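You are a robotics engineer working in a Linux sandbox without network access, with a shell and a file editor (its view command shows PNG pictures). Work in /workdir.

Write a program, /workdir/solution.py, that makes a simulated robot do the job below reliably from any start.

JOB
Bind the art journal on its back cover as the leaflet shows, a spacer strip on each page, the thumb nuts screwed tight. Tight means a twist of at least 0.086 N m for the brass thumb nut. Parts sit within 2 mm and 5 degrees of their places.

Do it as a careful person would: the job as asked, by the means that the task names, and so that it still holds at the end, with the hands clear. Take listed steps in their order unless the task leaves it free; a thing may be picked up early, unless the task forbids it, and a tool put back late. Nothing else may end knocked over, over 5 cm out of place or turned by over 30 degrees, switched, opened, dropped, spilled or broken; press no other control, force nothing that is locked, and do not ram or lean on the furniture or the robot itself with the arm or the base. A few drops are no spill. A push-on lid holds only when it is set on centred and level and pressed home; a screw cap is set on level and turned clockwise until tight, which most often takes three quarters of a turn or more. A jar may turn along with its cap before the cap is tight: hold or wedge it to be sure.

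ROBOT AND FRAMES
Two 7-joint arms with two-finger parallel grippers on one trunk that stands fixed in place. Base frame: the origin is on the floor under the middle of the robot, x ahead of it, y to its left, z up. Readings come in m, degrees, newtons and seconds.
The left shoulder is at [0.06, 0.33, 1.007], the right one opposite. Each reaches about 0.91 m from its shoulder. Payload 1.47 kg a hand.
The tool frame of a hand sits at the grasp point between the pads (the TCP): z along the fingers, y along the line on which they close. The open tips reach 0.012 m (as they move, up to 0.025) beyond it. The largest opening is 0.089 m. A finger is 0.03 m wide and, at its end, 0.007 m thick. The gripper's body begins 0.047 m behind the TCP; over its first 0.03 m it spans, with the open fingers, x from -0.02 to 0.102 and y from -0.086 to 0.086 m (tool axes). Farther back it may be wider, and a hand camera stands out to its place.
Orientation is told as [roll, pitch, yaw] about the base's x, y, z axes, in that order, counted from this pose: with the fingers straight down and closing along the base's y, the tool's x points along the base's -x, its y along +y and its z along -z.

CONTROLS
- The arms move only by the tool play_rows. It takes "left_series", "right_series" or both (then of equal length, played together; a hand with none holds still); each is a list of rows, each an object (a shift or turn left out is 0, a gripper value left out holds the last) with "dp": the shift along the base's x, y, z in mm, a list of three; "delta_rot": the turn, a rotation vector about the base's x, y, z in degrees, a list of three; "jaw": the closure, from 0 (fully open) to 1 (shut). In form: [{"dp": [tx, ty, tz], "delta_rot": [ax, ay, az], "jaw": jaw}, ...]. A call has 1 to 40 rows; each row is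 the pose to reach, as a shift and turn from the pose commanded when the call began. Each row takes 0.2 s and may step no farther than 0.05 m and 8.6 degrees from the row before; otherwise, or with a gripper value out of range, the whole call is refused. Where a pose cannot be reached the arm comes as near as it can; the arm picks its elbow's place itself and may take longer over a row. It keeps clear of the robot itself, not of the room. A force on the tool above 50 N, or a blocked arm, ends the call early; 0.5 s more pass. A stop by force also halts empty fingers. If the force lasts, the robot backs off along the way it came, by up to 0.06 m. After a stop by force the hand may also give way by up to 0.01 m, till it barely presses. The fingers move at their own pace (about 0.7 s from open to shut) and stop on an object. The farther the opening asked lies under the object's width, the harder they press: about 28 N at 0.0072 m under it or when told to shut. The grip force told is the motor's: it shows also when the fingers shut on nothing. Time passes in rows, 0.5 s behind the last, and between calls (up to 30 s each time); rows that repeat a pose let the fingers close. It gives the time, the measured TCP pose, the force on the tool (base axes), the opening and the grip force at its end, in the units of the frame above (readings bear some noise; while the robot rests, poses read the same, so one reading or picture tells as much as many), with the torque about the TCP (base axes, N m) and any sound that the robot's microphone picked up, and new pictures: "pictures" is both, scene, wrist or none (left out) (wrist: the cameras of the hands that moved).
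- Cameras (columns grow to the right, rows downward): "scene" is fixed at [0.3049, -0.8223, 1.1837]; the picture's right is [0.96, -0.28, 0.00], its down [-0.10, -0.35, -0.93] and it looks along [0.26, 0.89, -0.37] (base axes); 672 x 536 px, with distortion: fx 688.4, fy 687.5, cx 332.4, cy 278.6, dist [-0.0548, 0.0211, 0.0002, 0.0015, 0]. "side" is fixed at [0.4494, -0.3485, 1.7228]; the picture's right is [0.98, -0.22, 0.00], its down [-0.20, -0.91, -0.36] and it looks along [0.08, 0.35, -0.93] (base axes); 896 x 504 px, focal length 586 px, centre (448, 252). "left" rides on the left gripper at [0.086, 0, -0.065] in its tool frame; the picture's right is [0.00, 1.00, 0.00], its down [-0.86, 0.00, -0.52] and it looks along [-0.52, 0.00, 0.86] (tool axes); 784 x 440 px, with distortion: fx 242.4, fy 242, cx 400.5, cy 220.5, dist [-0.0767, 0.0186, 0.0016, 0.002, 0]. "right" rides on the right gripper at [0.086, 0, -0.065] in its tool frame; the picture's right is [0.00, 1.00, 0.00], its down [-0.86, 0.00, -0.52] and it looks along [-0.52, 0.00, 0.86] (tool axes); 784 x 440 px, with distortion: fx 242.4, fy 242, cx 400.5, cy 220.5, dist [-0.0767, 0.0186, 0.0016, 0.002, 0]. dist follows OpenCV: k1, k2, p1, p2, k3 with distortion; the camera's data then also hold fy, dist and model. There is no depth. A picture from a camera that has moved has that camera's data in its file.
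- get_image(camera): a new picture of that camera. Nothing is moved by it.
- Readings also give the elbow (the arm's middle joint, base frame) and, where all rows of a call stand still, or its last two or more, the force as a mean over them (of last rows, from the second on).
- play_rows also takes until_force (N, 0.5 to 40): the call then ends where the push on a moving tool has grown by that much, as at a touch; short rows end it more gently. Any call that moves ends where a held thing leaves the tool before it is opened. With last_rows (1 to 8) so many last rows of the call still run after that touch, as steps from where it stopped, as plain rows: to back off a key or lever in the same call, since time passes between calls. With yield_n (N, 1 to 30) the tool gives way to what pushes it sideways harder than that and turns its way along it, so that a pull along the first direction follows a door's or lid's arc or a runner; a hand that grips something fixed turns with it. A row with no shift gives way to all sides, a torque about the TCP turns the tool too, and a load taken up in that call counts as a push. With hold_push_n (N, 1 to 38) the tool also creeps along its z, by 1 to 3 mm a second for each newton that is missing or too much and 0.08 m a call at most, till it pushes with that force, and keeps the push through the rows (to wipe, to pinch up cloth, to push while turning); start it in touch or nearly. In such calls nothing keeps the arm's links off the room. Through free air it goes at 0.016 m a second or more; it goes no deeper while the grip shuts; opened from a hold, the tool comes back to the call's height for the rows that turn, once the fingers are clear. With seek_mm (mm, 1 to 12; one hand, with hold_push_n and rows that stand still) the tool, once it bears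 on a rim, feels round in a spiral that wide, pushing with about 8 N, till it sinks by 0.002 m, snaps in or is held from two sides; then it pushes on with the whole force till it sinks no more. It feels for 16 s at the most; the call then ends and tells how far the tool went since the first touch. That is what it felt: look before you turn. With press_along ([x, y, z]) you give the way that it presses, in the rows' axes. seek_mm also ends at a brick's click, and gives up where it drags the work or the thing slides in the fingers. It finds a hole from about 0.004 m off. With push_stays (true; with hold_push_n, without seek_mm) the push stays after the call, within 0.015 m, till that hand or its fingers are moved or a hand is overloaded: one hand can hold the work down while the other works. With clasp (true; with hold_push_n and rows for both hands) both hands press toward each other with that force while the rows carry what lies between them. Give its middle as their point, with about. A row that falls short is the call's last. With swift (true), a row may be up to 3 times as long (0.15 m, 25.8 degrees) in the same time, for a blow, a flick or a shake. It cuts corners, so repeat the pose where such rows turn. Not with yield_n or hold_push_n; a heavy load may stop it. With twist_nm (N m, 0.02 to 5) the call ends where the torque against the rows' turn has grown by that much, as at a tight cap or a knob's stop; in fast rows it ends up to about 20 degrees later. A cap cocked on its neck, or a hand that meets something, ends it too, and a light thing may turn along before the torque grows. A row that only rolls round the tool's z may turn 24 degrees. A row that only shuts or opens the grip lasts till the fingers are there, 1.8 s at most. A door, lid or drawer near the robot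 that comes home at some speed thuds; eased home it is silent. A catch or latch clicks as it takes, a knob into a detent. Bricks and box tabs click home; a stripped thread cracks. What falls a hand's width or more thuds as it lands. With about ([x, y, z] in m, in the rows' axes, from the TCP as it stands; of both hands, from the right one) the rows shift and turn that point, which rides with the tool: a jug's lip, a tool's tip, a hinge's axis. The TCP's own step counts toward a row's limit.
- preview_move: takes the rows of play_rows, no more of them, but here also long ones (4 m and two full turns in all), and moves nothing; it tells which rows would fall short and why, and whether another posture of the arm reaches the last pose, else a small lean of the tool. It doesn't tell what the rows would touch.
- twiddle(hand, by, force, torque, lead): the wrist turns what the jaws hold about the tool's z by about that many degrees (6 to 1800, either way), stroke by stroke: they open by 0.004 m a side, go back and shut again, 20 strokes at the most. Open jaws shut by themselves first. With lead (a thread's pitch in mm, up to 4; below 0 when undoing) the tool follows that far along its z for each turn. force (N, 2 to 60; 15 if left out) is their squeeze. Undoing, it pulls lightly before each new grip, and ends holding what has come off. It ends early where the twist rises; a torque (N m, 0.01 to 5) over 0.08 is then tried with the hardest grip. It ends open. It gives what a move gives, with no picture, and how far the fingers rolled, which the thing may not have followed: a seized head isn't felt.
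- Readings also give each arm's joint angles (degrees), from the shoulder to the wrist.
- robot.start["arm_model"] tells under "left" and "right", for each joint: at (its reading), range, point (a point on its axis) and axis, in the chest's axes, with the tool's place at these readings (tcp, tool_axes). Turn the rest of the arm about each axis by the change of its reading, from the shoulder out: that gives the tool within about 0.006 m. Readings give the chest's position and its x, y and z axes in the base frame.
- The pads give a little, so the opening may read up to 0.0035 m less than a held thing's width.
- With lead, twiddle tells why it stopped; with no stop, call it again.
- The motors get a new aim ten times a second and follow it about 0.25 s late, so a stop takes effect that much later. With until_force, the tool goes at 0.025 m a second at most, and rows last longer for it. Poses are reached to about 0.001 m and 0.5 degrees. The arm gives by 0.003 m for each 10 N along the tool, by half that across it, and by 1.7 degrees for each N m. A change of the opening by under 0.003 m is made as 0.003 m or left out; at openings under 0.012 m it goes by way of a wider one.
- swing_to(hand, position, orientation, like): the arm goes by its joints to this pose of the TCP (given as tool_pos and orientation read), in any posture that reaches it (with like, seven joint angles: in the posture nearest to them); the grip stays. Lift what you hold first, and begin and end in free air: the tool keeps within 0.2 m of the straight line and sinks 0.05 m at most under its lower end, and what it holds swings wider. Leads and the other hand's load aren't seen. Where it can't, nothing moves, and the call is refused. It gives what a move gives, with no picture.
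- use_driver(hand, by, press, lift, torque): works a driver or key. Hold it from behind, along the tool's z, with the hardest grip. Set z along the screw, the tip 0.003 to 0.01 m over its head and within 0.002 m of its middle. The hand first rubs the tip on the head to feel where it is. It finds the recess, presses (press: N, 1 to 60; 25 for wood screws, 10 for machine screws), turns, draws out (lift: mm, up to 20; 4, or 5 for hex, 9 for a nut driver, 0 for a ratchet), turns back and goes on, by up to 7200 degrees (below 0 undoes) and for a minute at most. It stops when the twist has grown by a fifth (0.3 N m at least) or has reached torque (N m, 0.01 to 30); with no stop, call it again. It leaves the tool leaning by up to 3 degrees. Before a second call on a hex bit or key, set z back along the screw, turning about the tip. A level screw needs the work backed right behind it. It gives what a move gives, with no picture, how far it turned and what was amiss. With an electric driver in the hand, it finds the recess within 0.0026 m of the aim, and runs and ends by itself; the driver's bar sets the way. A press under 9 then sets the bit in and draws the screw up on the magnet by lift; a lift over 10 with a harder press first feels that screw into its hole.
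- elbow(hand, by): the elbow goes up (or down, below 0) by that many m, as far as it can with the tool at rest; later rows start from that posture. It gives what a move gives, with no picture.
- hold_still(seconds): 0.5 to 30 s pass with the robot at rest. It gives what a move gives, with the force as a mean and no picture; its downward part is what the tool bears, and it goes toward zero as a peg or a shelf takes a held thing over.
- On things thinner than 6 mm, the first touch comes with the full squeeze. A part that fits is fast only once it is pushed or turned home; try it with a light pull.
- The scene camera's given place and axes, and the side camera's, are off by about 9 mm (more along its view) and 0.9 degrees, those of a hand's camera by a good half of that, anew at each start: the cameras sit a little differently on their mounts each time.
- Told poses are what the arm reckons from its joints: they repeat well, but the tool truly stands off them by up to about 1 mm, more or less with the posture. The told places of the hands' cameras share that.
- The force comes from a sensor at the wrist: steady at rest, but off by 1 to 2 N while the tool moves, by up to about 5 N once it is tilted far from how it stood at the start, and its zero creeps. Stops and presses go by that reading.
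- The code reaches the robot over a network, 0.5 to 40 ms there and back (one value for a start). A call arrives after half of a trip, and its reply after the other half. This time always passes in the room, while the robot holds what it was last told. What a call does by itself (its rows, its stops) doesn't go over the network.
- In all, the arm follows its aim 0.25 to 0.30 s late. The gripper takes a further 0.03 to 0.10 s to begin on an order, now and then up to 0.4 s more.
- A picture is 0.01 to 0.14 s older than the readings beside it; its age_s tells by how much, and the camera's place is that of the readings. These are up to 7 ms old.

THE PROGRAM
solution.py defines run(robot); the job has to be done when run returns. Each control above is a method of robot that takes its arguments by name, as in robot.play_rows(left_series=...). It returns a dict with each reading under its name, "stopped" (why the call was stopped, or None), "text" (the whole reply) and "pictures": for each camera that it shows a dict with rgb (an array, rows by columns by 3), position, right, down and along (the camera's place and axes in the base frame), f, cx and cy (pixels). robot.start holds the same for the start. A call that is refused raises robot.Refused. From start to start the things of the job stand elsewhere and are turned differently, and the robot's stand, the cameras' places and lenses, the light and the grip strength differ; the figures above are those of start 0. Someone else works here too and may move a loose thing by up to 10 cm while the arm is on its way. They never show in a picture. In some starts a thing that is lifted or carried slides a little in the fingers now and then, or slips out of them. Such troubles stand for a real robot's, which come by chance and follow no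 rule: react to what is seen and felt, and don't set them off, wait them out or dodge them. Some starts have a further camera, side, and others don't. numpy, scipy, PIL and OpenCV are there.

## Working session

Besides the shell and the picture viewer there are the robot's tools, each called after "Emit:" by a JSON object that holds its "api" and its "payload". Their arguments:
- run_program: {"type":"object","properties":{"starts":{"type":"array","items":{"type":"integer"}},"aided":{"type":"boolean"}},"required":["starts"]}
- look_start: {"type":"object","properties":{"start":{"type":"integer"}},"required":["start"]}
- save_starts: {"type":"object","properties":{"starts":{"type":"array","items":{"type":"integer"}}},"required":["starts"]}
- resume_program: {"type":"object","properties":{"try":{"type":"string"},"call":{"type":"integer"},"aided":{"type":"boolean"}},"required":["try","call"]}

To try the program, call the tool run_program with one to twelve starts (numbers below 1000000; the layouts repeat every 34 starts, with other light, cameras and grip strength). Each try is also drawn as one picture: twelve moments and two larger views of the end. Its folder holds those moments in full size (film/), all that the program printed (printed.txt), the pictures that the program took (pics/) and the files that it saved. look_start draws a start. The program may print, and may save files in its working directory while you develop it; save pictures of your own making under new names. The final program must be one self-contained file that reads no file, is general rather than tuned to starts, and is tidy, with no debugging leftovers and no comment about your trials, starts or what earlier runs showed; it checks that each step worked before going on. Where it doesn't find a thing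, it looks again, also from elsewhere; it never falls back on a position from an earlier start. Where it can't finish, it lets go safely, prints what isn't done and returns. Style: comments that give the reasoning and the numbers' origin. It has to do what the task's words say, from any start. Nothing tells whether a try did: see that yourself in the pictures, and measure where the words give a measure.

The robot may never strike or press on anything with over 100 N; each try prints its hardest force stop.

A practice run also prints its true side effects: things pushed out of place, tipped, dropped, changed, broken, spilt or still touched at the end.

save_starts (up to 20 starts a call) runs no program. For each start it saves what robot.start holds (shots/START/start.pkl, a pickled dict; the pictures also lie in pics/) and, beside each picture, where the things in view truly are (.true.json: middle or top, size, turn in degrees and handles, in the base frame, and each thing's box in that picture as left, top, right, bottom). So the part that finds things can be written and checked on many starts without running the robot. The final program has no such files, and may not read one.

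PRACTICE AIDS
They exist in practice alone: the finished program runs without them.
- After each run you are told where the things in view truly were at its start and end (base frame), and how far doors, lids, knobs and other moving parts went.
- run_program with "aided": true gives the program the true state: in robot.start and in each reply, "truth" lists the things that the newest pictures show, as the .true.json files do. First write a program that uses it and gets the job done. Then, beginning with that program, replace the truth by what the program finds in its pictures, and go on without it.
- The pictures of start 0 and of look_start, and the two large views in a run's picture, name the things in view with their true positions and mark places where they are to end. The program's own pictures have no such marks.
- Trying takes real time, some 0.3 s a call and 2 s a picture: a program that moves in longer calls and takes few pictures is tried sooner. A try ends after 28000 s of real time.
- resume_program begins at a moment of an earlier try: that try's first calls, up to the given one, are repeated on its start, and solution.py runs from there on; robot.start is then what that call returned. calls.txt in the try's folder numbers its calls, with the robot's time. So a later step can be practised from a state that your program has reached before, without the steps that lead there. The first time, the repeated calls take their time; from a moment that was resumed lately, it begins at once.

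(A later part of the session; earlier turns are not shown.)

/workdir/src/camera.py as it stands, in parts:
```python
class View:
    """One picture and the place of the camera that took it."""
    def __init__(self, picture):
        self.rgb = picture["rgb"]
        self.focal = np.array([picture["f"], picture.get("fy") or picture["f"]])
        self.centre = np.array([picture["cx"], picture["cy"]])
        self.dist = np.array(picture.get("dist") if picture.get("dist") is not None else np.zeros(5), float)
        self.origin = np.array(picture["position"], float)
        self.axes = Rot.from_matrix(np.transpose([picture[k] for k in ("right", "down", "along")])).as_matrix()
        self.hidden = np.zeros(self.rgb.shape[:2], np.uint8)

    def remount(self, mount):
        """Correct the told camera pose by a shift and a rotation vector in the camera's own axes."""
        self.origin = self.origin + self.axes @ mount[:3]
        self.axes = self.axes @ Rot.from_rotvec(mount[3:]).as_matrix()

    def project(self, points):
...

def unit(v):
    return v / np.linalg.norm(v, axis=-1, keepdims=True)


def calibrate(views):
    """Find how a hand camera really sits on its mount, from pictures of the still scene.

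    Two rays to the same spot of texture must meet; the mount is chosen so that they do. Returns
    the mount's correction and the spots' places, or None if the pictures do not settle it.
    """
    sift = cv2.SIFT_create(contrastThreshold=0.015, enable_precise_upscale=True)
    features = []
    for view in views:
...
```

View /workdir/view/m.png

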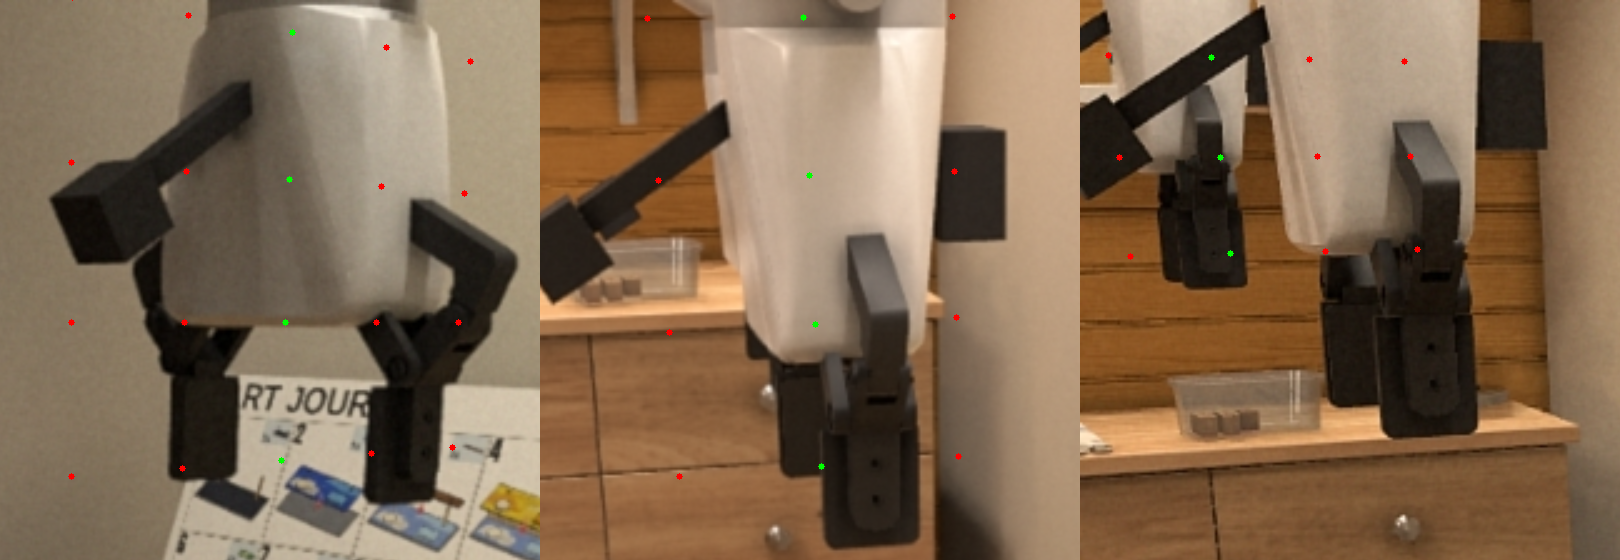

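```bash
cd /workdir; cat > src/kit.py <<'E'
# ---------------------------------------------------------------------------------------------
# The kit. Sizes are the parts' own, in m. A part's frame sits at the middle of its underside,
# x along its length, y toward the spine, z up. A tint is (log red/green, log blue/green,
# log green) against the pale board in the same picture, which cancels light and colour cast.
# ---------------------------------------------------------------------------------------------
Kind = namedtuple("Kind", "name length width thick spine tint round")
BACK = Kind("back cover", 0.126, 0.058, 0.003, 0.019, (-0.29, 0.68, -1.15), False)
FRONT = BACK._replace(name="front cover")
BLUE = Kind("blue page", 0.120, 0.055, 0.0023, 0.0185, (-0.58, 0.85, -0.43), False)
YELLOW = BLUE._replace(name="yellow page", tint=(-0.06, -1.20, 0.20))
GREEN = BLUE._replace(name="green page", tint=(-0.40, -0.29, 0.10))
PINK = BLUE._replace(name="pink page", tint=(0.51, 0.58, -0.44))
STRIP = Kind("spacer strip", 0.120, 0.015, 0.003, 0.0, (0.15, -0.01, -0.37), False)
WASHER = Kind("washer", 0.019, 0.019, 0.003, 0.0, (-0.14, 0.29, 0.30), True)
NUT = Kind("thumb nut", 0.018, 0.018, 0.012, 0.0, (0.11, -0.65, -0.35), True)
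PAGES = (BLUE, YELLOW, GREEN, PINK)
E
cat > src/head.py <<'E'
from collections import namedtuple

import cv2
import numpy as np
from scipy.optimize import least_squares
from scipy.spatial.transform import Rotation as Rot
E
cat > src/geometry.py <<'E'
UP = np.array([0.0, 0.0, 1.0])
X, Y, Z = np.eye(3)


def unit(v):
    return v / np.linalg.norm(v, axis=-1, keepdims=True)


def wrap(degrees):
    return (degrees + 180.0) % 360.0 - 180.0


def azimuth(v):
    return np.degrees(np.arctan2(v[..., 1], v[..., 0]))


def shift(*xyz):
    pose = np.eye(4)
    pose[:3, 3] = np.ravel(xyz)
    return pose


def turn(axis, degrees=1.0):
    pose = np.eye(4)
    pose[:3, :3] = Rot.from_rotvec(np.multiply(axis, degrees), degrees=True).as_matrix()
    return pose


def apply(pose, points):
    return points @ pose[:3, :3].T + pose[:3, 3]


def invert(pose):
    return np.linalg.inv(pose)


def tilt(pose):
    return np.degrees(np.arccos(np.clip(pose[2, 2], -1, 1)))


def level(pose):
    return shift(pose[:3, 3]) @ turn(Z, azimuth(pose[:3, 0]))
E
python3 - <<'E'
s=open('/workdir/src/camera.py').read()
a=s.index('def unit(v)');b=s.index('def calibrate')
s=s[:a]+s[b:]
s=s.replace('''    def remount(self''','''    def hide(self, bodies):
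        """Mark what these convex bodies (the hand's own parts) cover."""
        for corners in bodies:
            cv2.fillConvexPoly(self.hidden, cv2.convexHull(self.project(corners).round().astype(np.int32)), 1)
        self.hidden = cv2.dilate(self.hidden, np.ones((5, 5), np.uint8))

    def sample(self, image, pixels):
        """Values of an image of this view at pixels; NaN outside it and behind the hand."""
        u, v = pixels.astype(np.float32).transpose(2, 0, 1)
        values = cv2.remap(image, u, v, cv2.INTER_LINEAR)
        values[cv2.remap(self.hidden, u, v, cv2.INTER_NEAREST, borderValue=1) > 0] = np.nan
        return values

    @cached_property
    def colour(self):
        return cv2.GaussianBlur(self.rgb.astype(np.float32), (0, 0), 0.6)

    @cached_property
    def tint(self):
        red, green, blue = np.log(self.colour + 4).transpose(2, 0, 1)
        tint = np.dstack([red - green, blue - green, green])
        some, board = tint[::3, ::3].reshape(-1, 3), np.array(BOARD_TINT)
        for spread in (0.13, 0.08, 0.06):
            alike = some[np.hypot(some[:, 0] - board[0], (some[:, 1] - board[1]) / 1.5) < spread]
            if len(alike) > 50:
                board = np.median(alike[alike[:, 2] >= np.percentile(alike[:, 2], 70)], axis=0)
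        return tint - board.astype(np.float32)

    def likeness(self, kind):
        """0 to 1 for each pixel: does it have this kind's hue, strongly enough, at a fitting brightness?"""
        if kind not in self.alike:
            u, v, light = self.tint.transpose(2, 0, 1)
            cu, cv, clight = kind.tint
            size = np.hypot(cu, cv)
            strength, off_hue = (u * cu + v * cv) / size ** 2, abs(u * cv - v * cu) / size
            limit = 0.04 + 0.2 * size * np.clip(strength, 0.5, 1.5)
            self.alike[kind] = (ramp(strength, 0.35, 0.65) * ramp(strength, 2.6, 1.9) * ramp(off_hue / limit, 1.6, 0.8)
                                * ramp(light - clight, 0.7, 0.35) * ramp(light - clight, -1.6, -1.1)).astype(np.float32)
        return self.alike[kind]

    def remount(self''')
s=s.replace("np.uint8)\n\n    def hide","np.uint8)\n        self.alike = {}\n\n    def hide")
s='''BOARD_TINT = (0.23, -0.46, 5.0)   # the board's own tint, before a camera's cast and exposure


def ramp(value, zero, one):
    return np.clip((value - zero) / (one - zero), 0.0, 1.0)


'''+s
open('/workdir/src/camera.py','w').write(s)
s=open('/workdir/src/head.py').read().replace("namedtuple\n","namedtuple\nfrom functools import cached_property\n")
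open('/workdir/src/head.py','w').write(s)
E
cat > src/gripper.py <<'E'
def tip_length(opening):
    """How far the fingertips reach beyond the TCP (found by touch): they swing on a linkage."""
    return np.interp(opening, [0, 0.018, 0.036, 0.055, 0.071, 0.089], [0.0245, 0.0254, 0.0247, 0.0222, 0.0187, 0.0124])


def hand_bodies(opening):
    """Corners of the convex bodies that make up a hand, in its tool frame: pads, links, palm."""
    tip, half = tip_length(opening), opening / 2
    pad = [(x, half + y, tip - z) for x in (-0.015, 0.015) for y, z in ((0, 0), (0.006, 0), (0, 0.038), (0.012, 0.038))]
    link = [(x, y, z) for x in (-0.014, 0.014)
            for y, z in ((half + 0.004, tip - 0.035), (half + 0.022, tip - 0.040), (0.012, -0.065), (0.066 + 0.45 * half, -0.065))]
    palm = [(x * wide, y, z) for x in (-1, 1) for y in (-0.055, 0.055) for wide, z in ((0.026, -0.047), (0.031, -0.07))]
    return [np.array(body) * (1, side, 1) for body in (pad, link) for side in (1, -1)] + [np.array(palm)]
E
cat > src/vision.py <<'E'
def plan_view(views, kinds, plane, half, cell):
    """Lay the views over one another on a plane. For each kind: +1 where it shows, -1 where not, 0 unseen."""
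    xs, ys = (np.arange(-int(h / cell), int(h / cell) + 1) * cell for h in half)
    points = apply(plane, np.dstack([*np.meshgrid(xs, ys), np.zeros((len(ys), len(xs)))]))
    total, weights = np.zeros((len(kinds), len(ys), len(xs)), np.float32), 1e-9
    for view in views:
        pixels, sight = view.project(points), view.origin - points
        shown = np.array([view.sample(view.likeness(kind), pixels) for kind in kinds])
        # A view counts by the pixels that it spends on a cell.
        weight = ~np.isnan(shown[0]) * view.focal[0] ** 2 * abs(sight @ plane[:3, 2]) / np.linalg.norm(sight, axis=2) ** 3
        total += (2 * np.nan_to_num(shown) - 1) * weight
        weights = weights + weight
    return (total / weights).astype(np.float32), points


def stencil(kind, degrees, cell):
    """Weights that sum to +1/2 over a part's outline and to -1/2 over a band around it."""
    band = max(0.004, 2 * cell)
    steps = int((np.hypot(kind.length, kind.width) / 2 + 2 * band) / cell)
    x, y = np.meshgrid(*[np.arange(-steps, steps + 1) * cell] * 2)
    if kind.round:
        outside = np.hypot(x, y) - kind.width / 2
    else:
        c, s = np.cos(np.radians(degrees)), np.sin(np.radians(degrees))
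        outside = np.maximum(abs(c * x + s * y) - kind.length / 2, abs(c * y - s * x) - kind.width / 2)
    inner = ramp(outside, cell / 2, -cell / 2)
    around = ramp(outside, band + cell / 2, band - cell / 2) - inner
    return (inner / inner.sum() - around / around.sum()).astype(np.float32) / 2


def search(views, kind, centre, half, swing=90, cell=0.001, count=1):
    """The best places for a part in the plane of pose `centre`, within `half` (m, along its x and y)
    and `swing` degrees of it, as (score, pose), the best first. An empty board scores 0, a perfect match 1."""
    to_top = shift(0, 0, kind.thick * (0.5 if kind is NUT else 1.0))
    margin = np.hypot(kind.length, kind.width) / 2 + 0.005
    (shown,), points = plan_view(views, [kind], centre @ to_top, np.add(half, margin), cell)
    angles = [0.0] if kind.round else np.arange(-swing, swing + 1, 3.0)
    best, angle = np.full(shown.shape, -1.0), np.zeros(shown.shape)
    for degrees in angles:
        score = cv2.filter2D(shown, -1, stencil(kind, degrees, cell), borderType=cv2.BORDER_CONSTANT)
        angle[score > best] = degrees
        best = np.maximum(best, score)
    local = apply(invert(centre), points)
    best[(abs(local[..., :2]) > np.add(half, cell)).any(axis=2)] = -1.0
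    found = []
    for _ in range(count):
        spot = np.unravel_index(np.argmax(best), best.shape)
        pose = centre @ shift(*local[spot][:2], 0) @ turn(Z, angle[spot])
        found.append((best[spot], pose))
        apart = abs(apply(invert(pose), points)[..., :2])
        best[(apart < 0.9 * np.array([kind.length, kind.width])).all(axis=2)] = -1.0
    return found


def silhouette(kind, pose, view):
    """Points on a part's outline as this view has it (in the part's frame), and the outline's normals in the picture."""
    if kind.round:
        angles = np.linspace(0, 2 * np.pi, 48, endpoint=False)
        rim = kind.width / 2 * np.c_[np.cos(angles), np.sin(angles)]
    else:
        rim = np.array([(1, 1), (-1, 1), (-1, -1), (1, -1)]) * (kind.length / 2, kind.width / 2)
    corners = np.array([(*xy, z) for z in (0, kind.thick) for xy in rim])
    local = (apply(pose, corners) - view.origin) @ view.axes
    hull = corners[cv2.convexHull((1000 * local[:, :2] / local[:, 2:]).astype(np.float32), returnPoints=False)[:, 0]]
    points, ahead = [], []
    for a, b in zip(hull, np.roll(hull, -1, axis=0)):
        steps = max(1, round(np.linalg.norm(b - a) / 0.0012))
        points += [a + (b - a) * (i + 0.5) / steps for i in range(steps)]
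        ahead += [unit(b - a) * 1e-4] * steps
    points = np.array(points)
    along = unit(view.project(apply(pose, points + ahead)) - view.project(apply(pose, points)))
    return points, np.c_[along[:, 1], -along[:, 0]]


def edge_offsets(view, kind, pixels, normals, window):
    """How far out along each normal the part's edge lies (pixels), and how clear it is (0 to 1; NaN unseen).

    The edge is the steepest change of colour, preferring one where the part's own hue ends.
    """
    steps = np.arange(-window - 3, window + 3.01, 0.5)
    line = pixels[:, None] + normals[:, None] * steps[:, None]
    colour, alike = view.sample(view.colour, line), view.sample(view.likeness(kind), line)
    seen = ~np.isnan(alike).any(axis=1)
    colour, alike = np.nan_to_num(colour), np.nan_to_num(alike)
    span = len(steps) - 12

    def at(values, k):
        return values[:, 6 + k:6 + k + span]

    slope = np.linalg.norm(at(colour, 1) - at(colour, -1), axis=2)
    slope /= colour.mean(axis=(1, 2))[:, None] + 30
    ends = np.clip(sum(at(alike, -k) - at(alike, k) for k in (3, 4, 5, 6)) / 4, 0, 1)
    peak = (slope >= np.roll(slope, 1, axis=1)) & (slope > np.roll(slope, -1, axis=1))
    peak[:, [0, -1]] = False
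    score = peak * slope / (slope + 0.08) * (0.25 + ends) * np.exp(-0.5 * (steps[6:-6] / (1.2 * window)) ** 2)
    rows, best = np.arange(len(pixels)), score.argmax(axis=1).clip(1, span - 2)
    before, top, after = (slope[rows, best + k] for k in (-1, 0, 1))
    offset = steps[6 + best] + 0.25 * np.clip((after - before) / np.maximum(2 * top - before - after, 1e-6), -1, 1)
    clear = peak[rows, best] * ramp(top, 0.02, 0.07) * (0.4 + 0.6 * ramp(ends[rows, best], 0.1, 0.5))
    return offset, np.where(seen, clear, np.nan)


Fit = namedtuple("Fit", "pose support seen doubt bias")


def fit_outline(views, kind, pose, slack, windows=(7, 5, 3, 2, 1.5)):
    """Lay a part's outline on its edges in the views. `slack` is how far the pose may be off:
    along its own x, y, z (m) and about them (degrees). A seventh unknown takes up the fraction of a
    pixel by which blur moves all edges outward or inward."""
    def moved(x):
        return pose @ shift(x[:3]) @ turn(x[3:6])

    slack = np.r_[slack, 0.15]
    x, nudges = np.zeros(7), np.diag([1e-4] * 3 + [0.1] * 3 + [0])[:6]
    for window in windows:
        slopes, offsets, clear = [], [], []
        for view in views:
            points, normals = silhouette(kind, moved(x), view)
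            pixels = view.project(apply(moved(x), points))
            offset, weight = edge_offsets(view, kind, pixels + x[6] * normals, normals, window)
            slopes.append(np.transpose([((view.project(apply(moved(x + n), points)) - pixels) * normals).sum(1) / n.max()
                                        for n in nudges] + [np.ones(len(points))]))
            offsets.append(offset)
            clear.append(weight)
        slopes, offsets, clear = map(np.concatenate, (slopes, offsets, clear))
        step = np.zeros(7)
        for width in np.linspace(1.0, 0.4, 6) * window:
            # Neighbouring points share their errors, so each counts as good to 1.5 pixels only.
            weight = np.nan_to_num(clear) / (1 + ((offsets - slopes @ step) / width) ** 2) ** 2 / 1.5 ** 2
            normal = slopes.T @ (slopes * weight[:, None]) + np.diag(slack ** -2.0)
            step = np.linalg.solve(normal, slopes.T @ (weight * offsets) - x / slack ** 2)
        x = x + step
    seen = ~np.isnan(clear)
    support = (clear[seen] * (abs(offsets - slopes @ step)[seen] < 0.8)).sum() / max(seen.sum(), 1)
    return Fit(moved(x), support, seen.mean(), np.sqrt(np.diag(np.linalg.inv(normal)))[:6], x[6])
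E
cat > tools/lib.py <<'E'
import pickle,sys,time,glob,os,json
for f in ('head','geometry','kit','gripper','camera','vision','survey'):
    if os.path.exists(f'/workdir/src/{f}.py'): exec(compile(open(f'/workdir/src/{f}.py').read(),f'/workdir/src/{f}.py','exec'))
np.set_printoptions(suppress=True,linewidth=200,precision=3)
STARTS=[0,5,8,11,17,19,22,23,29,31]
KINDS={'blue page':BLUE,'yellow page':YELLOW,'green page':GREEN,'pink page':PINK,'spacer strip':STRIP,'front cover':FRONT,'back cover':BACK,'cream washer':WASHER,'brass thumb nut':NUT}
def load(s):
    L=pickle.load(open(f'/workdir/runs/008_start{s}/log.pkl','rb'))
    return L[0],L[1:]
def toolpose(st,n):
    T=shift(st[n+'_tool_pos']);T[:3,:3]=Rot.from_euler('xyz',st[n+'_orientation'],degrees=True).as_matrix()@np.diag([-1.,1,-1]);return T
def mkview(p,mount,st=None,n=None):
    st=st or p['state'];n=n or p['cam'];v=View(p)
    if n in('left','right'):
        if mount is not None: v.remount(mount)
        v.tool=toolpose(st,n);v.hide([apply(v.tool,b) for b in hand_bodies(st[n+'_gripper_width'])])
    v.state=st;v.cam=n;return v
def mounts(): return pickle.load(open('/workdir/view/mounts.pkl','rb'))
def views(s,n=None):
    info,P=load(s);M=mounts()
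    return info,[mkview(p,M[s,p['cam']][0]) for p in P if not n or p['cam']==n]
def truth(s):
    th={}
    for f in glob.glob(f'/workdir/shots/{s%34}/pics/*.true.json'):
        for t in json.load(open(f))['things']: th[(t['name'],tuple(t['centre']))]=t
    return list(th.values())
def tpose(t): return shift(*t['centre'][:2],t['foot_top_z'][0])@turn(Z,t['yaw'])
def draw(v,items,scale=2,pad=25,gamma=.7):
    im=cv2.resize((255*(v.rgb[:,:,::-1]/255.)**gamma).astype(np.uint8),None,fx=scale,fy=scale,interpolation=cv2.INTER_CUBIC);allp=[]
    for kind,pose,col in items:
        uv=(v.project(apply(pose,silhouette(kind,pose,v)[0]))+.5)*scale-.5;allp.append(uv)
        for q in uv[::1 if not kind.round else 2].round().astype(int):
            if 0<=q[0]<im.shape[1] and 0<=q[1]<im.shape[0]: im[q[1],q[0]]=col;im[q[1],max(q[0]-1,0)]=col
    if pad is None: return im
    uv=np.vstack(allp);a=np.maximum(uv.min(0)-pad*scale,0).astype(int);b=(uv.max(0)+pad*scale).astype(int)
    return im[a[1]:b[1],a[0]:b[0]]
def sheet(ims,cols,out='/workdir/view/m.png'):
    ims=[i if i.ndim==3 else cv2.cvtColor(i,cv2.COLOR_GRAY2BGR) for i in ims]
    h=max(i.shape[0] for i in ims)+2;w=max(i.shape[1] for i in ims)+2;M=np.zeros(((len(ims)+cols-1)//cols*h,cols*w,3),np.uint8)
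    for k,i in enumerate(ims): M[k//cols*h:k//cols*h+i.shape[0],k%cols*w:k%cols*w+i.shape[1]]=i
    cv2.imwrite(out,M)
E
cat > tools/t4.py <<'E'
exec(open('/workdir/tools/lib.py').read())
ims=[]
for s in (5,31):
    info,V=views(s);B=info['B']
    ks=[BLUE,BACK,STRIP,WASHER,NUT,GREEN]
    t=time.time()
    m,pts=plan_view(V,ks,shift(B-[0,0,.001])@turn(Z,-90),(.40,.2),.002);print(time.time()-t)
    ims.append([((a[::-1]+1)*127).astype(np.uint8) for a in m])
sheet([ims[k][j] for j0 in(0,3) for k in(0,1) for j in range(j0,j0+3)],3)
E
python3 tools/t4.py
```

```text
0.9786975383758545
0.5935544967651367
```

View /workdir/view/m.png

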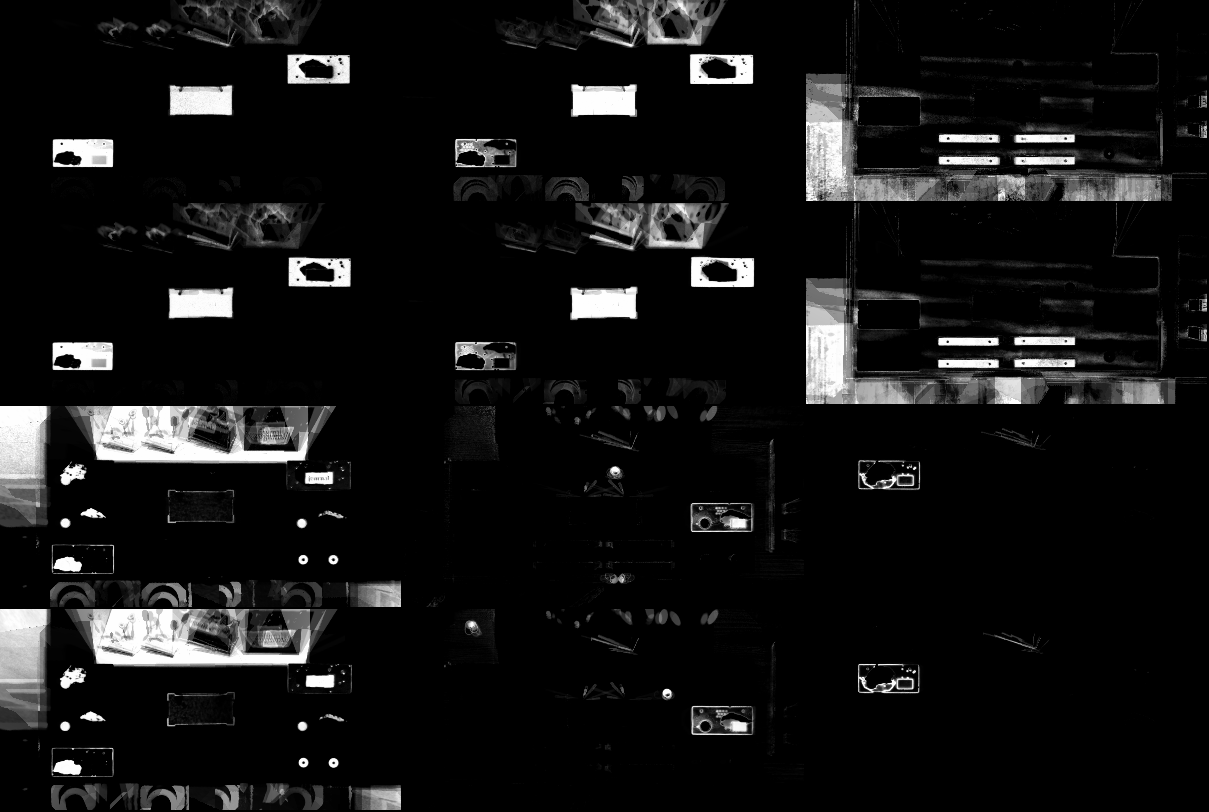

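```bash
cd /workdir; cat > tools/t5.py <<'E'
exec(open('/workdir/tools/lib.py').read())
A=np.zeros((600,1400,3),np.uint8)+40
cols={'blue page':(255,90,0),'green page':(0,200,0),'pink page':(180,80,255),'yellow page':(0,230,230),'back':(200,200,200),'brass thumb nut':(0,120,255),'spacer strip':(60,90,140),'cream washer':(255,255,255)}
rng=np.random.default_rng(0)
for s in STARTS:
    info,V=views(s);B=info['B'];T=truth(s)+[{'name':'back','centre':B,'foot_top_z':[.757],'yaw':-90}]
    for v in V:
        for t in T:
            if t['name'] not in cols or np.linalg.norm(v.origin-t['centre'])>.25: continue
            k=KINDS.get(t['name'],BACK);n=60 if not k.round else 15
            p=np.c_[rng.uniform(-.47,.47,n)*k.length,rng.uniform(-.45,.45,n)*k.width,np.full(n,k.thick*(.6 if k is NUT else 1))]
            if k.round: p[:,:2]*=.65
            a=v.sample(v.tint,v.project(apply(tpose(t),p))[None])[0]
            for u,vv,w in a[~np.isnan(a[:,0])]:
                cv2.circle(A,(int(420+u*250),int(250-vv*170)),0,cols[t['name']],-1)
                cv2.circle(A,(int(1120+u*250),int(150-w*200)),0,cols[t['name']],-1)
for u in np.arange(-1.5,1.1,.5):
    for x0 in(420,1120): cv2.line(A,(int(x0+u*250),0),(int(x0+u*250),600),(90,90,90) if u else (0,0,200))
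for v in np.arange(-2,1.6,.5):
    cv2.line(A,(0,int(250-v*170)),(690,int(250-v*170)),(90,90,90) if v else (0,0,200));cv2.line(A,(710,int(150-v*200)),(1400,int(150-v*200)),(90,90,90) if v else (0,0,200))
cv2.imwrite('view/m.png',A)
E
python3 tools/t5.py
```

```text
(no output)
```

View /workdir/view/m.png

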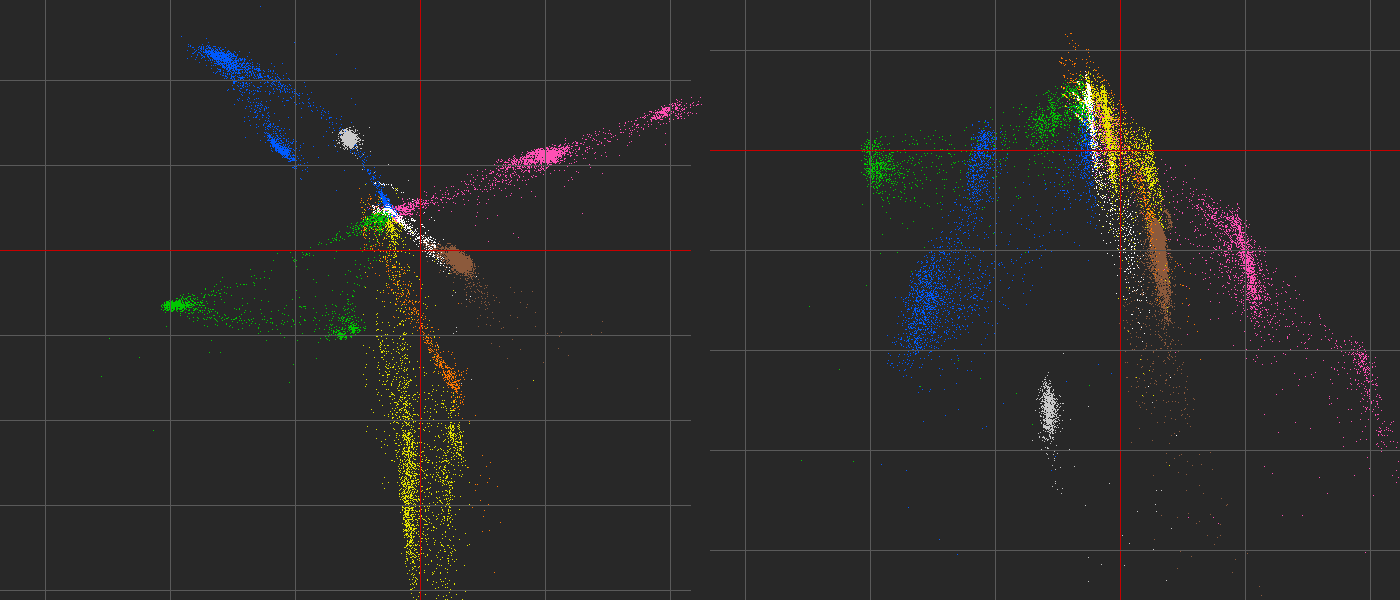

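```bash
cd /workdir; python3 - <<'E'
s=open('src/camera.py').read()
a=s.index('    def likeness');b=s.index('    def remount')
s=s[:a]+'''    def likeness(self, kind):
        """0 to 1 for each pixel: does its tint lie within this kind's (softened) bounds?"""
        if kind.tint not in self.alike:
            alike = np.ones(self.hidden.shape, np.float32)
            for channel, (low, high) in zip(self.tint.transpose(2, 0, 1), kind.tint):
                for bound, inward in ((low, 1), (high, -1)):
                    soft = inward * (0.025 + 0.12 * abs(bound))
                    alike *= ramp(channel, bound - soft, bound + soft)
            self.alike[kind.tint] = alike
        return self.alike[kind.tint]

'''+s[b:]
open('src/camera.py','w').write(s)
E
cat > src/kit.py <<'E'
# ---------------------------------------------------------------------------------------------
# The kit. Sizes are the parts' own, in m. A part's frame sits at the middle of its underside,
# x along its length, y toward the spine, z up. A tint is (log red/green, log blue/green,
# log green) against the pale board in the same picture, which cancels light and colour cast;
# each kind has bounds on the three, drawn halfway to its neighbours in colour.
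# ---------------------------------------------------------------------------------------------
Kind = namedtuple("Kind", "name length width thick spine tint round")
BACK = Kind("back cover", 0.126, 0.058, 0.003, 0.019, ((-0.44, -0.13), (0.38, 0.95), (-4, -0.7)), False)
FRONT = BACK._replace(name="front cover")
BLUE = Kind("blue page", 0.120, 0.055, 0.0023, 0.0185, ((-3, -0.42), (0.35, 3), (-3, 1)), False)
YELLOW = BLUE._replace(name="yellow page", tint=((-0.25, 0.28), (-6, -0.55), (-1.6, 1)))
GREEN = BLUE._replace(name="green page", tint=((-3, -0.25), (-0.9, -0.05), (-3, 1)))
PINK = BLUE._replace(name="pink page", tint=((0.24, 3), (0.28, 3), (-3, 1)))
STRIP = Kind("spacer strip", 0.120, 0.015, 0.003, 0.0, ((0.09, 0.32), (-0.25, 0.13), (-2.2, -0.15)), False)
WASHER = Kind("washer", 0.019, 0.019, 0.003, 0.0, ((-0.26, -0.06), (0.13, 0.44), (-1.3, 1)), True)
NUT = Kind("thumb nut", 0.018, 0.018, 0.012, 0.0, ((-0.2, 0.3), (-3, -0.3), (-3, 1)), True)
PAGES = (BLUE, YELLOW, GREEN, PINK)
E
cat > tools/t6.py <<'E'
exec(open('/workdir/tools/lib.py').read())
from collections import defaultdict
E=defaultdict(list)
for s in STARTS:
    info,V=views(s);B=info['B'];T=[t for t in truth(s) if t['name'] in KINDS and t['name']!='back cover']+[{'name':'back cover','centre':B,'foot_top_z':[.757],'yaw':-90}]
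    t0=time.time()
    for name,k in KINDS.items():
        tt=[t for t in T if t['name']==name]
        F=search(V,k,shift(B-[0,0,.003 if k is not NUT else .014])@turn(Z,-90),(.38,.2),swing=15,cell=.002,count=len(tt)+2)
        out=[]
        for sc,p in F:
            d=[np.hypot(*(p[:2,3]-t['centre'][:2])) for t in tt];j=np.argmin(d)
            out.append('%.2f%s'%(sc,'' if d[j]<.01 else '!(%d,%d)'%tuple((p[:2,3]-B[:2])*1000)))
            if d[j]<.01:
                vs=sorted(V,key=lambda v:np.linalg.norm(v.origin-p[:3,3]))
                vs=[v for v in vs if v.cam==vs[0].cam]
                f=fit_outline(vs,k,p,(.004,.004,.005,.3,.3,2))
                E[name].append([*((f.pose[:3,3]-tpose(tt[j])[:3,3])*1000),wrap(azimuth(f.pose[:3,0])+90),f.support,f.bias,sc])
        if s in(5,31) or k is NUT: print(s,name,*out)
    if s==5: print(time.time()-t0)
for k,a in E.items():
    a=np.array(a);print('%-16s'%k,len(a),a.mean(0).round(2),a.std(0).round(2),'max',abs(a[:,:3]).max(0).round(1),'min',a[:,[4,6]].min(0).round(2))
E
python3 tools/t6.py
```

```text
0 brass thumb nut 0.39!(-43,-184) 0.36 0.35!(2,-264) 0.35!(2,-182)
5 blue page 0.69 0.23!(63,-231) 0.14!(170,-115)
5 yellow page 0.62 0.05!(50,-11) 0.03!(93,16)
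5 green page 0.42 0.05!(134,-9) 0.02!(111,315)
5 pink page 0.62 0.02!(140,-19) 0.00!(93,-89)
5 spacer strip 0.79 0.75 0.73 0.71 0.43!(-142,234) 0.42!(-142,-232)
5 front cover 0.86!(0,-2) 0.56 0.15!(137,-147)
5 back cover 0.86 0.56!(61,-236) 0.15!(137,-147)
5 cream washer 0.81!(-34,-202) 0.80!(-34,270) 0.76 0.75
5 brass thumb nut 0.63 0.37!(-44,-184) 0.35!(2,-264) 0.34!(1,-184)
3.1013455390930176
8 brass thumb nut 0.61 0.38!(-43,-183) 0.36!(0,-264) 0.35!(0,-182)
11 brass thumb nut 0.44 0.39 0.37!(0,-264) 0.37!(-41,-182)
17 brass thumb nut 0.70 0.50 0.38!(-44,-182) 0.36!(0,-262)
19 brass thumb nut 0.40 0.38!(-44,-184) 0.34!(0,-264) 0.34!(0,-182)
22 brass thumb nut 0.45 0.40!(-41,-184) 0.38 0.30!(-43,-218)
23 brass thumb nut 0.55 0.50 0.37!(-42,-184) 0.35!(0,-266)
29 brass thumb nut 0.66 0.37!(-43,-183) 0.36!(0,-182) 0.35!(0,-264)
31 blue page 0.71 0.24!(63,-241) 0.15!(170,-123)
31 yellow page 0.63 0.04!(36,-77) 0.03!(151,292)
31 green page 0.43 0.05!(132,-11) 0.01!(111,317)
31 pink page 0.65 0.02!(138,-11) 0.00!(186,18)
31 spacer strip 0.75 0.71 0.66 0.65 0.44!(-142,-100) 0.44!(-142,-232)
31 front cover 0.76!(0,0) 0.53 0.19!(137,-149)
31 back cover 0.76 0.53!(61,-238) 0.19!(137,-149)
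31 cream washer 0.82!(-34,270) 0.81!(-34,-203) 0.80 0.79
31 brass thumb nut 0.64 0.50 0.38!(-42,-185) 0.36!(0,-268)
blue page        10 [-0.01  0.14  0.48  0.01  0.89 -0.14  0.71] [0.45 0.53 0.4  0.15 0.02 0.09 0.02] max [0.9 1.1 1.1] min [0.86 0.67]
yellow page      10 [-0.12  0.63  1.45  0.15  0.94 -0.24  0.64] [0.36 0.91 0.52 0.28 0.04 0.1  0.02] max [0.8 1.8 2.1] min [0.86 0.62]
green page       10 [ 0.17  0.09  0.95 -0.02  0.87 -0.39  0.43] [0.65 0.72 0.56 0.09 0.02 0.09 0.02] max [1.1 1.5 1.9] min [0.82 0.39]
pink page        10 [ 0.1   0.2   1.07  0.    0.97 -0.15  0.65] [0.49 0.61 0.5  0.13 0.01 0.1  0.02] max [0.9 1.2 1.6] min [0.94 0.62]
spacer strip     40 [-0.1   0.06  0.42  0.06  0.74 -0.06  0.7 ] [0.77 0.69 0.94 0.24 0.1  0.31 0.05] max [1.6 1.7 2. ] min [0.52 0.62]
front cover      10 [-0.33  0.97  1.55  0.12  0.82 -0.67  0.53] [0.62 1.27 0.81 0.28 0.05 0.24 0.02] max [1.5 2.4 2.7] min [0.74 0.5 ]
back cover       10 [-0.53  0.25  0.19  0.05  0.75 -0.2   0.83] [0.97 0.75 0.73 0.21 0.05 0.09 0.03] max [2.5 1.3 1.3] min [0.64 0.76]
cream washer     20 [ 0.11  0.46  1.38  0.01  0.89 -0.31  0.74] [0.37 0.66 0.56 0.01 0.06 0.03 0.05] max [1.  1.6 2.3] min [0.74 0.58]
brass thumb nut  15 [ 0.19  0.32 -1.25  0.02  0.76 -0.17  0.51] [0.75 1.09 0.73 0.02 0.17 0.07 0.11] max [2.2 2.1 3.2] min [0.41 0.36]
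```

```bash
cd /workdir; cat > tools/t7.py <<'E'
exec(open('/workdir/tools/lib.py').read())
ims=[]
for s in STARTS:
    info,V=views(s)
    for t in truth(s):
        if 'nut' not in t['name']: continue
        c=np.array(t['centre']);row=[]
        for v in sorted(V,key=lambda v:np.linalg.norm(v.origin-c)):
            uv=v.project(c);d=np.linalg.norm(v.origin-c)
            if not(15<uv[0]<770 and 15<uv[1]<425) or v.hidden[int(uv[1]),int(uv[0])]: continue
            r=int(242*.02/((c-v.origin)@v.axes[:,2]))
            a=cv2.resize(cv2.getRectSubPix(v.rgb[:,:,::-1].copy(),(2*r,2*r),tuple(uv)),(70,70),interpolation=cv2.INTER_CUBIC)
            b=cv2.resize(cv2.getRectSubPix((v.likeness(NUT)*255).astype(np.uint8),(2*r,2*r),tuple(uv)),(70,70))
            row+=[a,b]
        ims+=(row+[np.zeros((70,70),np.uint8)]*10)[:10]
sheet(ims,20)
E
python3 tools/t7.py
```

```text
(no output)
```

View /workdir/view/m.png

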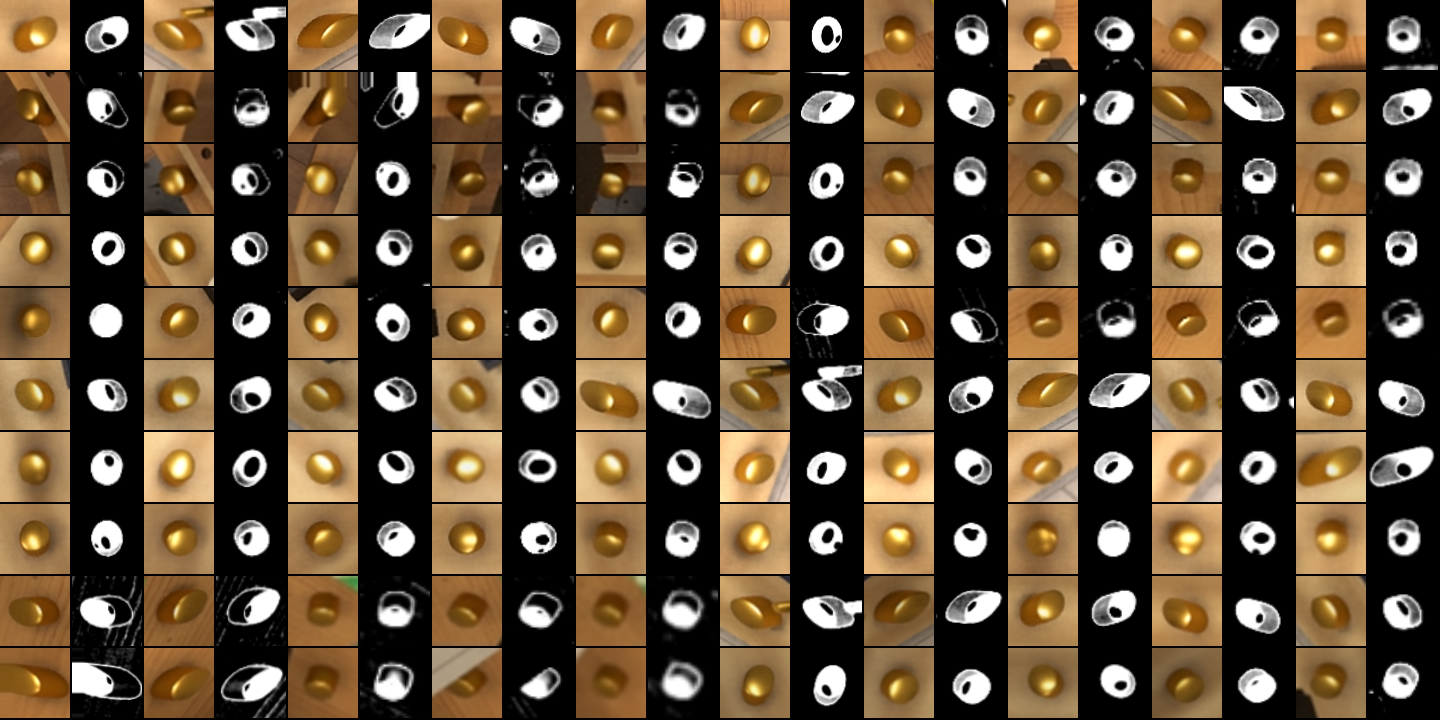

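```bash
cd /workdir; python3 - <<'E'
s=open('src/kit.py').read()
s=s.replace("((-0.2, 0.3), (-3, -0.3), (-3, 1))","((-0.2, 0.8), (-3, -0.33), (-3, 1))")
open('src/kit.py','w').write(s)
s=open('src/camera.py').read()
s=s.replace('''            self.alike[kind.tint] = alike
''','''            if kind is NUT:   # its highlight has the colour of the lamp
                alike[binary_fill_holes(alike > 0.5) & (self.tint[..., 2] > 0)] = 1.0
            self.alike[kind.tint] = alike
''')
open('src/camera.py','w').write(s)
s=open('src/head.py').read().replace("from scipy.optimize","from scipy.ndimage import binary_fill_holes\nfrom scipy.optimize")
open('src/head.py','w').write(s)
s=open('src/vision.py').read()
s=s.replace('''    band = max(0.004, 2 * cell)
    steps = int((np.hypot(kind.length, kind.width) / 2 + 2 * band) / cell)''','''    band = max(0.004, 2 * cell)
    gap = kind.thick / 4   # seen at a slant, a thick part covers more than its footprint
    steps = int((np.hypot(kind.length, kind.width) / 2 + 2 * band) / cell)''')
s=s.replace('''    inner = ramp(outside, cell / 2, -cell / 2)
    around = ramp(outside, band + cell / 2, band - cell / 2) - inner
''','''    inner, near, far = (ramp(outside, limit + cell / 2, limit - cell / 2) for limit in (0, gap, gap + band))
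    around = far - near
''')
open('src/vision.py','w').write(s)
E
cat > tools/t8.py <<'E'
exec(open('/workdir/tools/lib.py').read())
for s in STARTS:
    info,V=views(s);B=info['B'];tt=[t for t in truth(s) if 'nut' in t['name']]
    F=[f for dz in(.011,.02) for f in search(V,NUT,shift(B-[0,0,dz])@turn(Z,-90),(.42,.25),cell=.002,count=12)]
    F=[f for f in sorted(F,key=lambda f:-f[0]) if not(abs(f[1][0,3]-B[0]+.022)<.035 and abs(f[1][1,3]-B[1]+.236)<.065)]
    out=[]
    for sc,p in F[:6]:
        d=[np.hypot(*(p[:2,3]-t['centre'][:2])) for t in tt];j=np.argmin(d)
        out.append('%.2f%s'%(sc,'(%d,%d,%d)'%tuple(((p-tpose(tt[j]))[:3,3]*1000).round()) if d[j]<.015 else '!(%d,%d)'%tuple((p[:2,3]-B[:2])*1000)))
    print(s,*out)
E
python3 tools/t8.py
cat > tools/t9.py <<'E'
exec(open('/workdir/tools/lib.py').read())
M=mounts();ims=[]
L=pickle.load(open('runs/005_start0/log.pkl','rb'))
seq=[BLUE,STRIP,YELLOW,STRIP,GREEN,STRIP,PINK,STRIP,FRONT,WASHER,WASHER]
for p in L:
    if p['cam']=='scene': continue
    n=p['cam'];v=mkview(p,M[0,n][0]);i=int(''.join(c for c in p['tag'] if c.isdigit()));k=seq[i]
    tt=[t for t in p['truth'] if KINDS.get(t['name'])==k]
    if not tt: print(p['tag'],'none');continue
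    t=min(tt,key=lambda t:np.linalg.norm(v.tool[:3,3]-t['centre']))
    if t['tilt']>5 or np.linalg.norm(v.tool[:3,3]-t['centre'])>.09: print(p['tag'],'skip');continue
    g=tpose(t);t0=time.time()
    sc,q=search([v],k,g@shift(.004,-.003,0)@turn(Z,2),(.012,.012),swing=6)[0]
    f=fit_outline([v],k,q,(.003,.003,.003,3,3,3))
    print('%-8s'%p['tag'],'%.2f'%sc,((q-g)[:3,3]*1000).round(1),((f.pose-g)[:3,3]*1000).round(1),Rot.from_matrix((invert(g)@f.pose)[:3,:3]).as_rotvec(degrees=True).round(1),t['tilt'],'sup %.2f seen %.2f bias %.2f'%(f.support,f.seen,f.bias),(f.doubt*[1e3,1e3,1e3,1,1,1]).round(2),round(time.time()-t0,2))
    if p['tag'] in('hov0','after0','hov1','after1','after3','hov8','after8','hov9','after9'): ims.append(draw(v,[(k,f.pose,(0,0,255))],scale=2,pad=12)[:500,:420])
sheet(ims,4)
E
python3 tools/t9.py
```

```text
0 0.89(0,-1,0) 0.79(0,-3,-9) 0.78(-1,1,0) 0.49(3,1,-9) 0.43!(0,-374) 0.41!(2,-382)
5 0.78(-1,-2,0) 0.74(-1,1,0) 0.60!(-1,-376) 0.57!(-55,-374) 0.56!(0,-386) 0.55!(-57,-384)
8 0.91(-1,0,0) 0.89(0,2,0) 0.76(-2,-2,-9) 0.71(3,0,9) 0.64!(-55,-372) 0.63!(-57,-380)
11 0.93(0,1,0) 0.93(-1,2,0) 0.77(0,1,-9) 0.75(-3,0,-9) 0.58!(-57,-374) 0.54!(-1,-372)
17 0.91(0,0,0) 0.77(-2,3,0) 0.75(-8,7,9) 0.74(0,2,-9) 0.54!(-1,-370) 0.50!(0,-380)
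19 0.86(0,0,0) 0.77(-2,1,0) 0.66(4,0,-9) 0.50(2,-1,-9) 0.42!(-55,-374) 0.40!(-55,-384)
22 0.85(1,-1,0) 0.85(1,1,0) 0.72(1,-1,-9) 0.70(5,-1,-9) 0.38!(0,-376) 0.35!(0,-384)
23 0.95(0,0,0) 0.92(0,0,0) 0.76(2,0,-9) 0.74(2,2,-9) 0.53!(-1,-374) 0.45!(-55,-374)
29 0.75(0,2,0) 0.74(1,2,0) 0.68(-7,-4,9) 0.56!(0,-374) 0.53(2,2,-9) 0.50!(2,-382)
31 0.92(0,-3,0) 0.76(4,-1,-9) 0.69(-8,-4,9) 0.69(-4,-2,0) 0.49!(-57,-378) 0.46!(-1,-378)
held0    0.59 [-0.1  0.1  0. ] [-0.4 -0.2  1. ] [-0.9 -0.1 -0. ] 1 sup 0.94 seen 0.71 bias 0.02 [0.15 0.1  0.26 0.61 0.16 0.1 ] 0.1
hov0     0.60 [-0.1 -0.9  0. ] [-0.1 -0.6  1.3] [-1.  -0.1  0. ] 1 sup 0.94 seen 0.71 bias -0.01 [0.15 0.1  0.27 0.63 0.16 0.11] 0.05
after0   0.69 [-1.1 -1.9  0. ] [-0.1 -0.7  1. ] [-0.  -0.6  0. ] 0 sup 0.93 seen 1.00 bias 0.04 [0.22 0.1  0.58 1.06 0.36 0.14] 0.05
held1    0.55 [-0.1  0.1  0. ] [-0.4  0.2  0.5] [ 0.2 -0.1  0.1] 0 sup 0.96 seen 0.48 bias 0.01 [0.36 0.17 0.74 2.38 0.5  0.16] 0.04
hov1     0.53 [0.9 0.1 0. ] [-0.1 -0.1  0.9] [ 0.3 -0.1  0.2] 0 sup 0.79 seen 0.48 bias 0.02 [0.41 0.17 0.88 2.54 0.62 0.17] 0.04
after1   0.71 [-0.1 -0.9  0. ] [ 0.1 -0.6  2.9] [0.2 0.3 0.1] 0 sup 0.81 seen 1.00 bias 0.13 [0.47 0.17 1.61 2.92 1.25 0.14] 0.04
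hov2     0.51 [-0.1 -0.9  0. ] [0.2 0.9 2.7] [-1.5  0.4  0.3] 1 sup 0.91 seen 0.73 bias 0.01 [0.13 0.09 0.2  0.49 0.13 0.09] 0.05
after2   0.71 [-0.1  0.1  0. ] [-0.5  0.2  1.8] [-0.1  0.1  0.1] 0 sup 0.99 seen 1.00 bias 0.03 [0.17 0.09 0.46 0.82 0.28 0.12] 0.05
hov3     0.54 [0.9 0.1 0. ] [1.2 3.3 7.8] [-0.4  5.4 -0.2] 0 sup 0.71 seen 0.39 bias 0.06 [0.3  0.44 0.64 2.09 0.43 0.48] 0.04
after3   0.75 [-0.1  0.1  0. ] [-0.2  0.5  4. ] [-0.5  2.8 -0. ] 0 sup 0.80 seen 1.00 bias 0.04 [0.4  0.15 1.29 2.68 0.9  0.14] 0.04
hov4 skip
after4 skip
hov5     0.53 [ 0.1 -6.9  0. ] [-0.6 -6.8  2.2] [0.  2.1 0.2] 1 sup 0.63 seen 0.49 bias 0.00 [0.33 0.21 0.89 2.61 0.71 0.26] 0.04
after5 skip
hov6     0.63 [-0.1  0.1  0. ] [-0.5  0.3  1.3] [-0.9 -0.4 -0.3] 1 sup 0.89 seen 0.72 bias 0.02 [0.17 0.1  0.25 0.55 0.15 0.1 ] 0.05
after6 skip
hov7     0.51 [-0.1  0.1  0. ] [0.2 0.8 1.5] [0.  0.8 0.2] 0 sup 0.99 seen 0.43 bias 0.02 [0.3  0.17 0.62 2.18 0.43 0.19] 0.04
after7 skip
held8    0.40 [-0.1 -0.9  0. ] [0.4 0.4 1.9] [-1.3  0.   0.6] 1 sup 0.90 seen 0.75 bias 0.00 [0.11 0.1  0.19 0.52 0.12 0.08] 0.04
hov8     0.41 [-0.1  0.1  0. ] [-0.2  1.   1.8] [-1.3  0.   0.6] 1 sup 0.88 seen 0.74 bias 0.00 [0.12 0.09 0.19 0.5  0.12 0.09] 0.05
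after8   0.49 [-0.1  0.1  0. ] [0.  0.9 2.9] [3.5 0.1 0.1] 4 sup 0.90 seen 1.00 bias 0.02 [0.16 0.09 0.39 0.79 0.25 0.11] 0.05
held9    0.24 [-13.4   7.6   0. ] [-13.7   7.5  -0. ] [0. 0. 2.] 1 sup 0.15 seen 0.48 bias -0.00 [2.01 0.67 2.12 2.99 2.99 3.  ] 0.02
hov9     0.40 [-0.1 -0.9  0. ] [-2.  -2.3 -0.4] [0.7 2.1 2. ] 1 sup 0.28 seen 0.46 bias -0.02 [2.08 0.81 2.07 2.89 2.72 3.  ] 0.02
after9   0.63 [-0.1  0.1  0. ] [-0.  -1.2 -0.4] [0.  1.2 2. ] 4 sup 0.76 seen 1.00 bias -0.03 [1.25 0.23 1.84 2.81 2.78 3.  ] 0.03
hov10    0.29 [2.9 0.2 0. ] [ 0.  -0.1 -0. ] [-0.3  0.4  2. ] 2 sup 0.47 seen 0.46 bias -0.01 [2.19 0.95 2.02 2.96 2.9  3.  ] 0.02
after10  0.59 [-1.1  0.1  0. ] [-0.4 -0.8 -0.2] [-0.   1.1  2. ] 4 sup 0.62 seen 1.00 bias -0.02 [1.28 0.25 1.85 2.81 2.81 3.  ] 0.02
```

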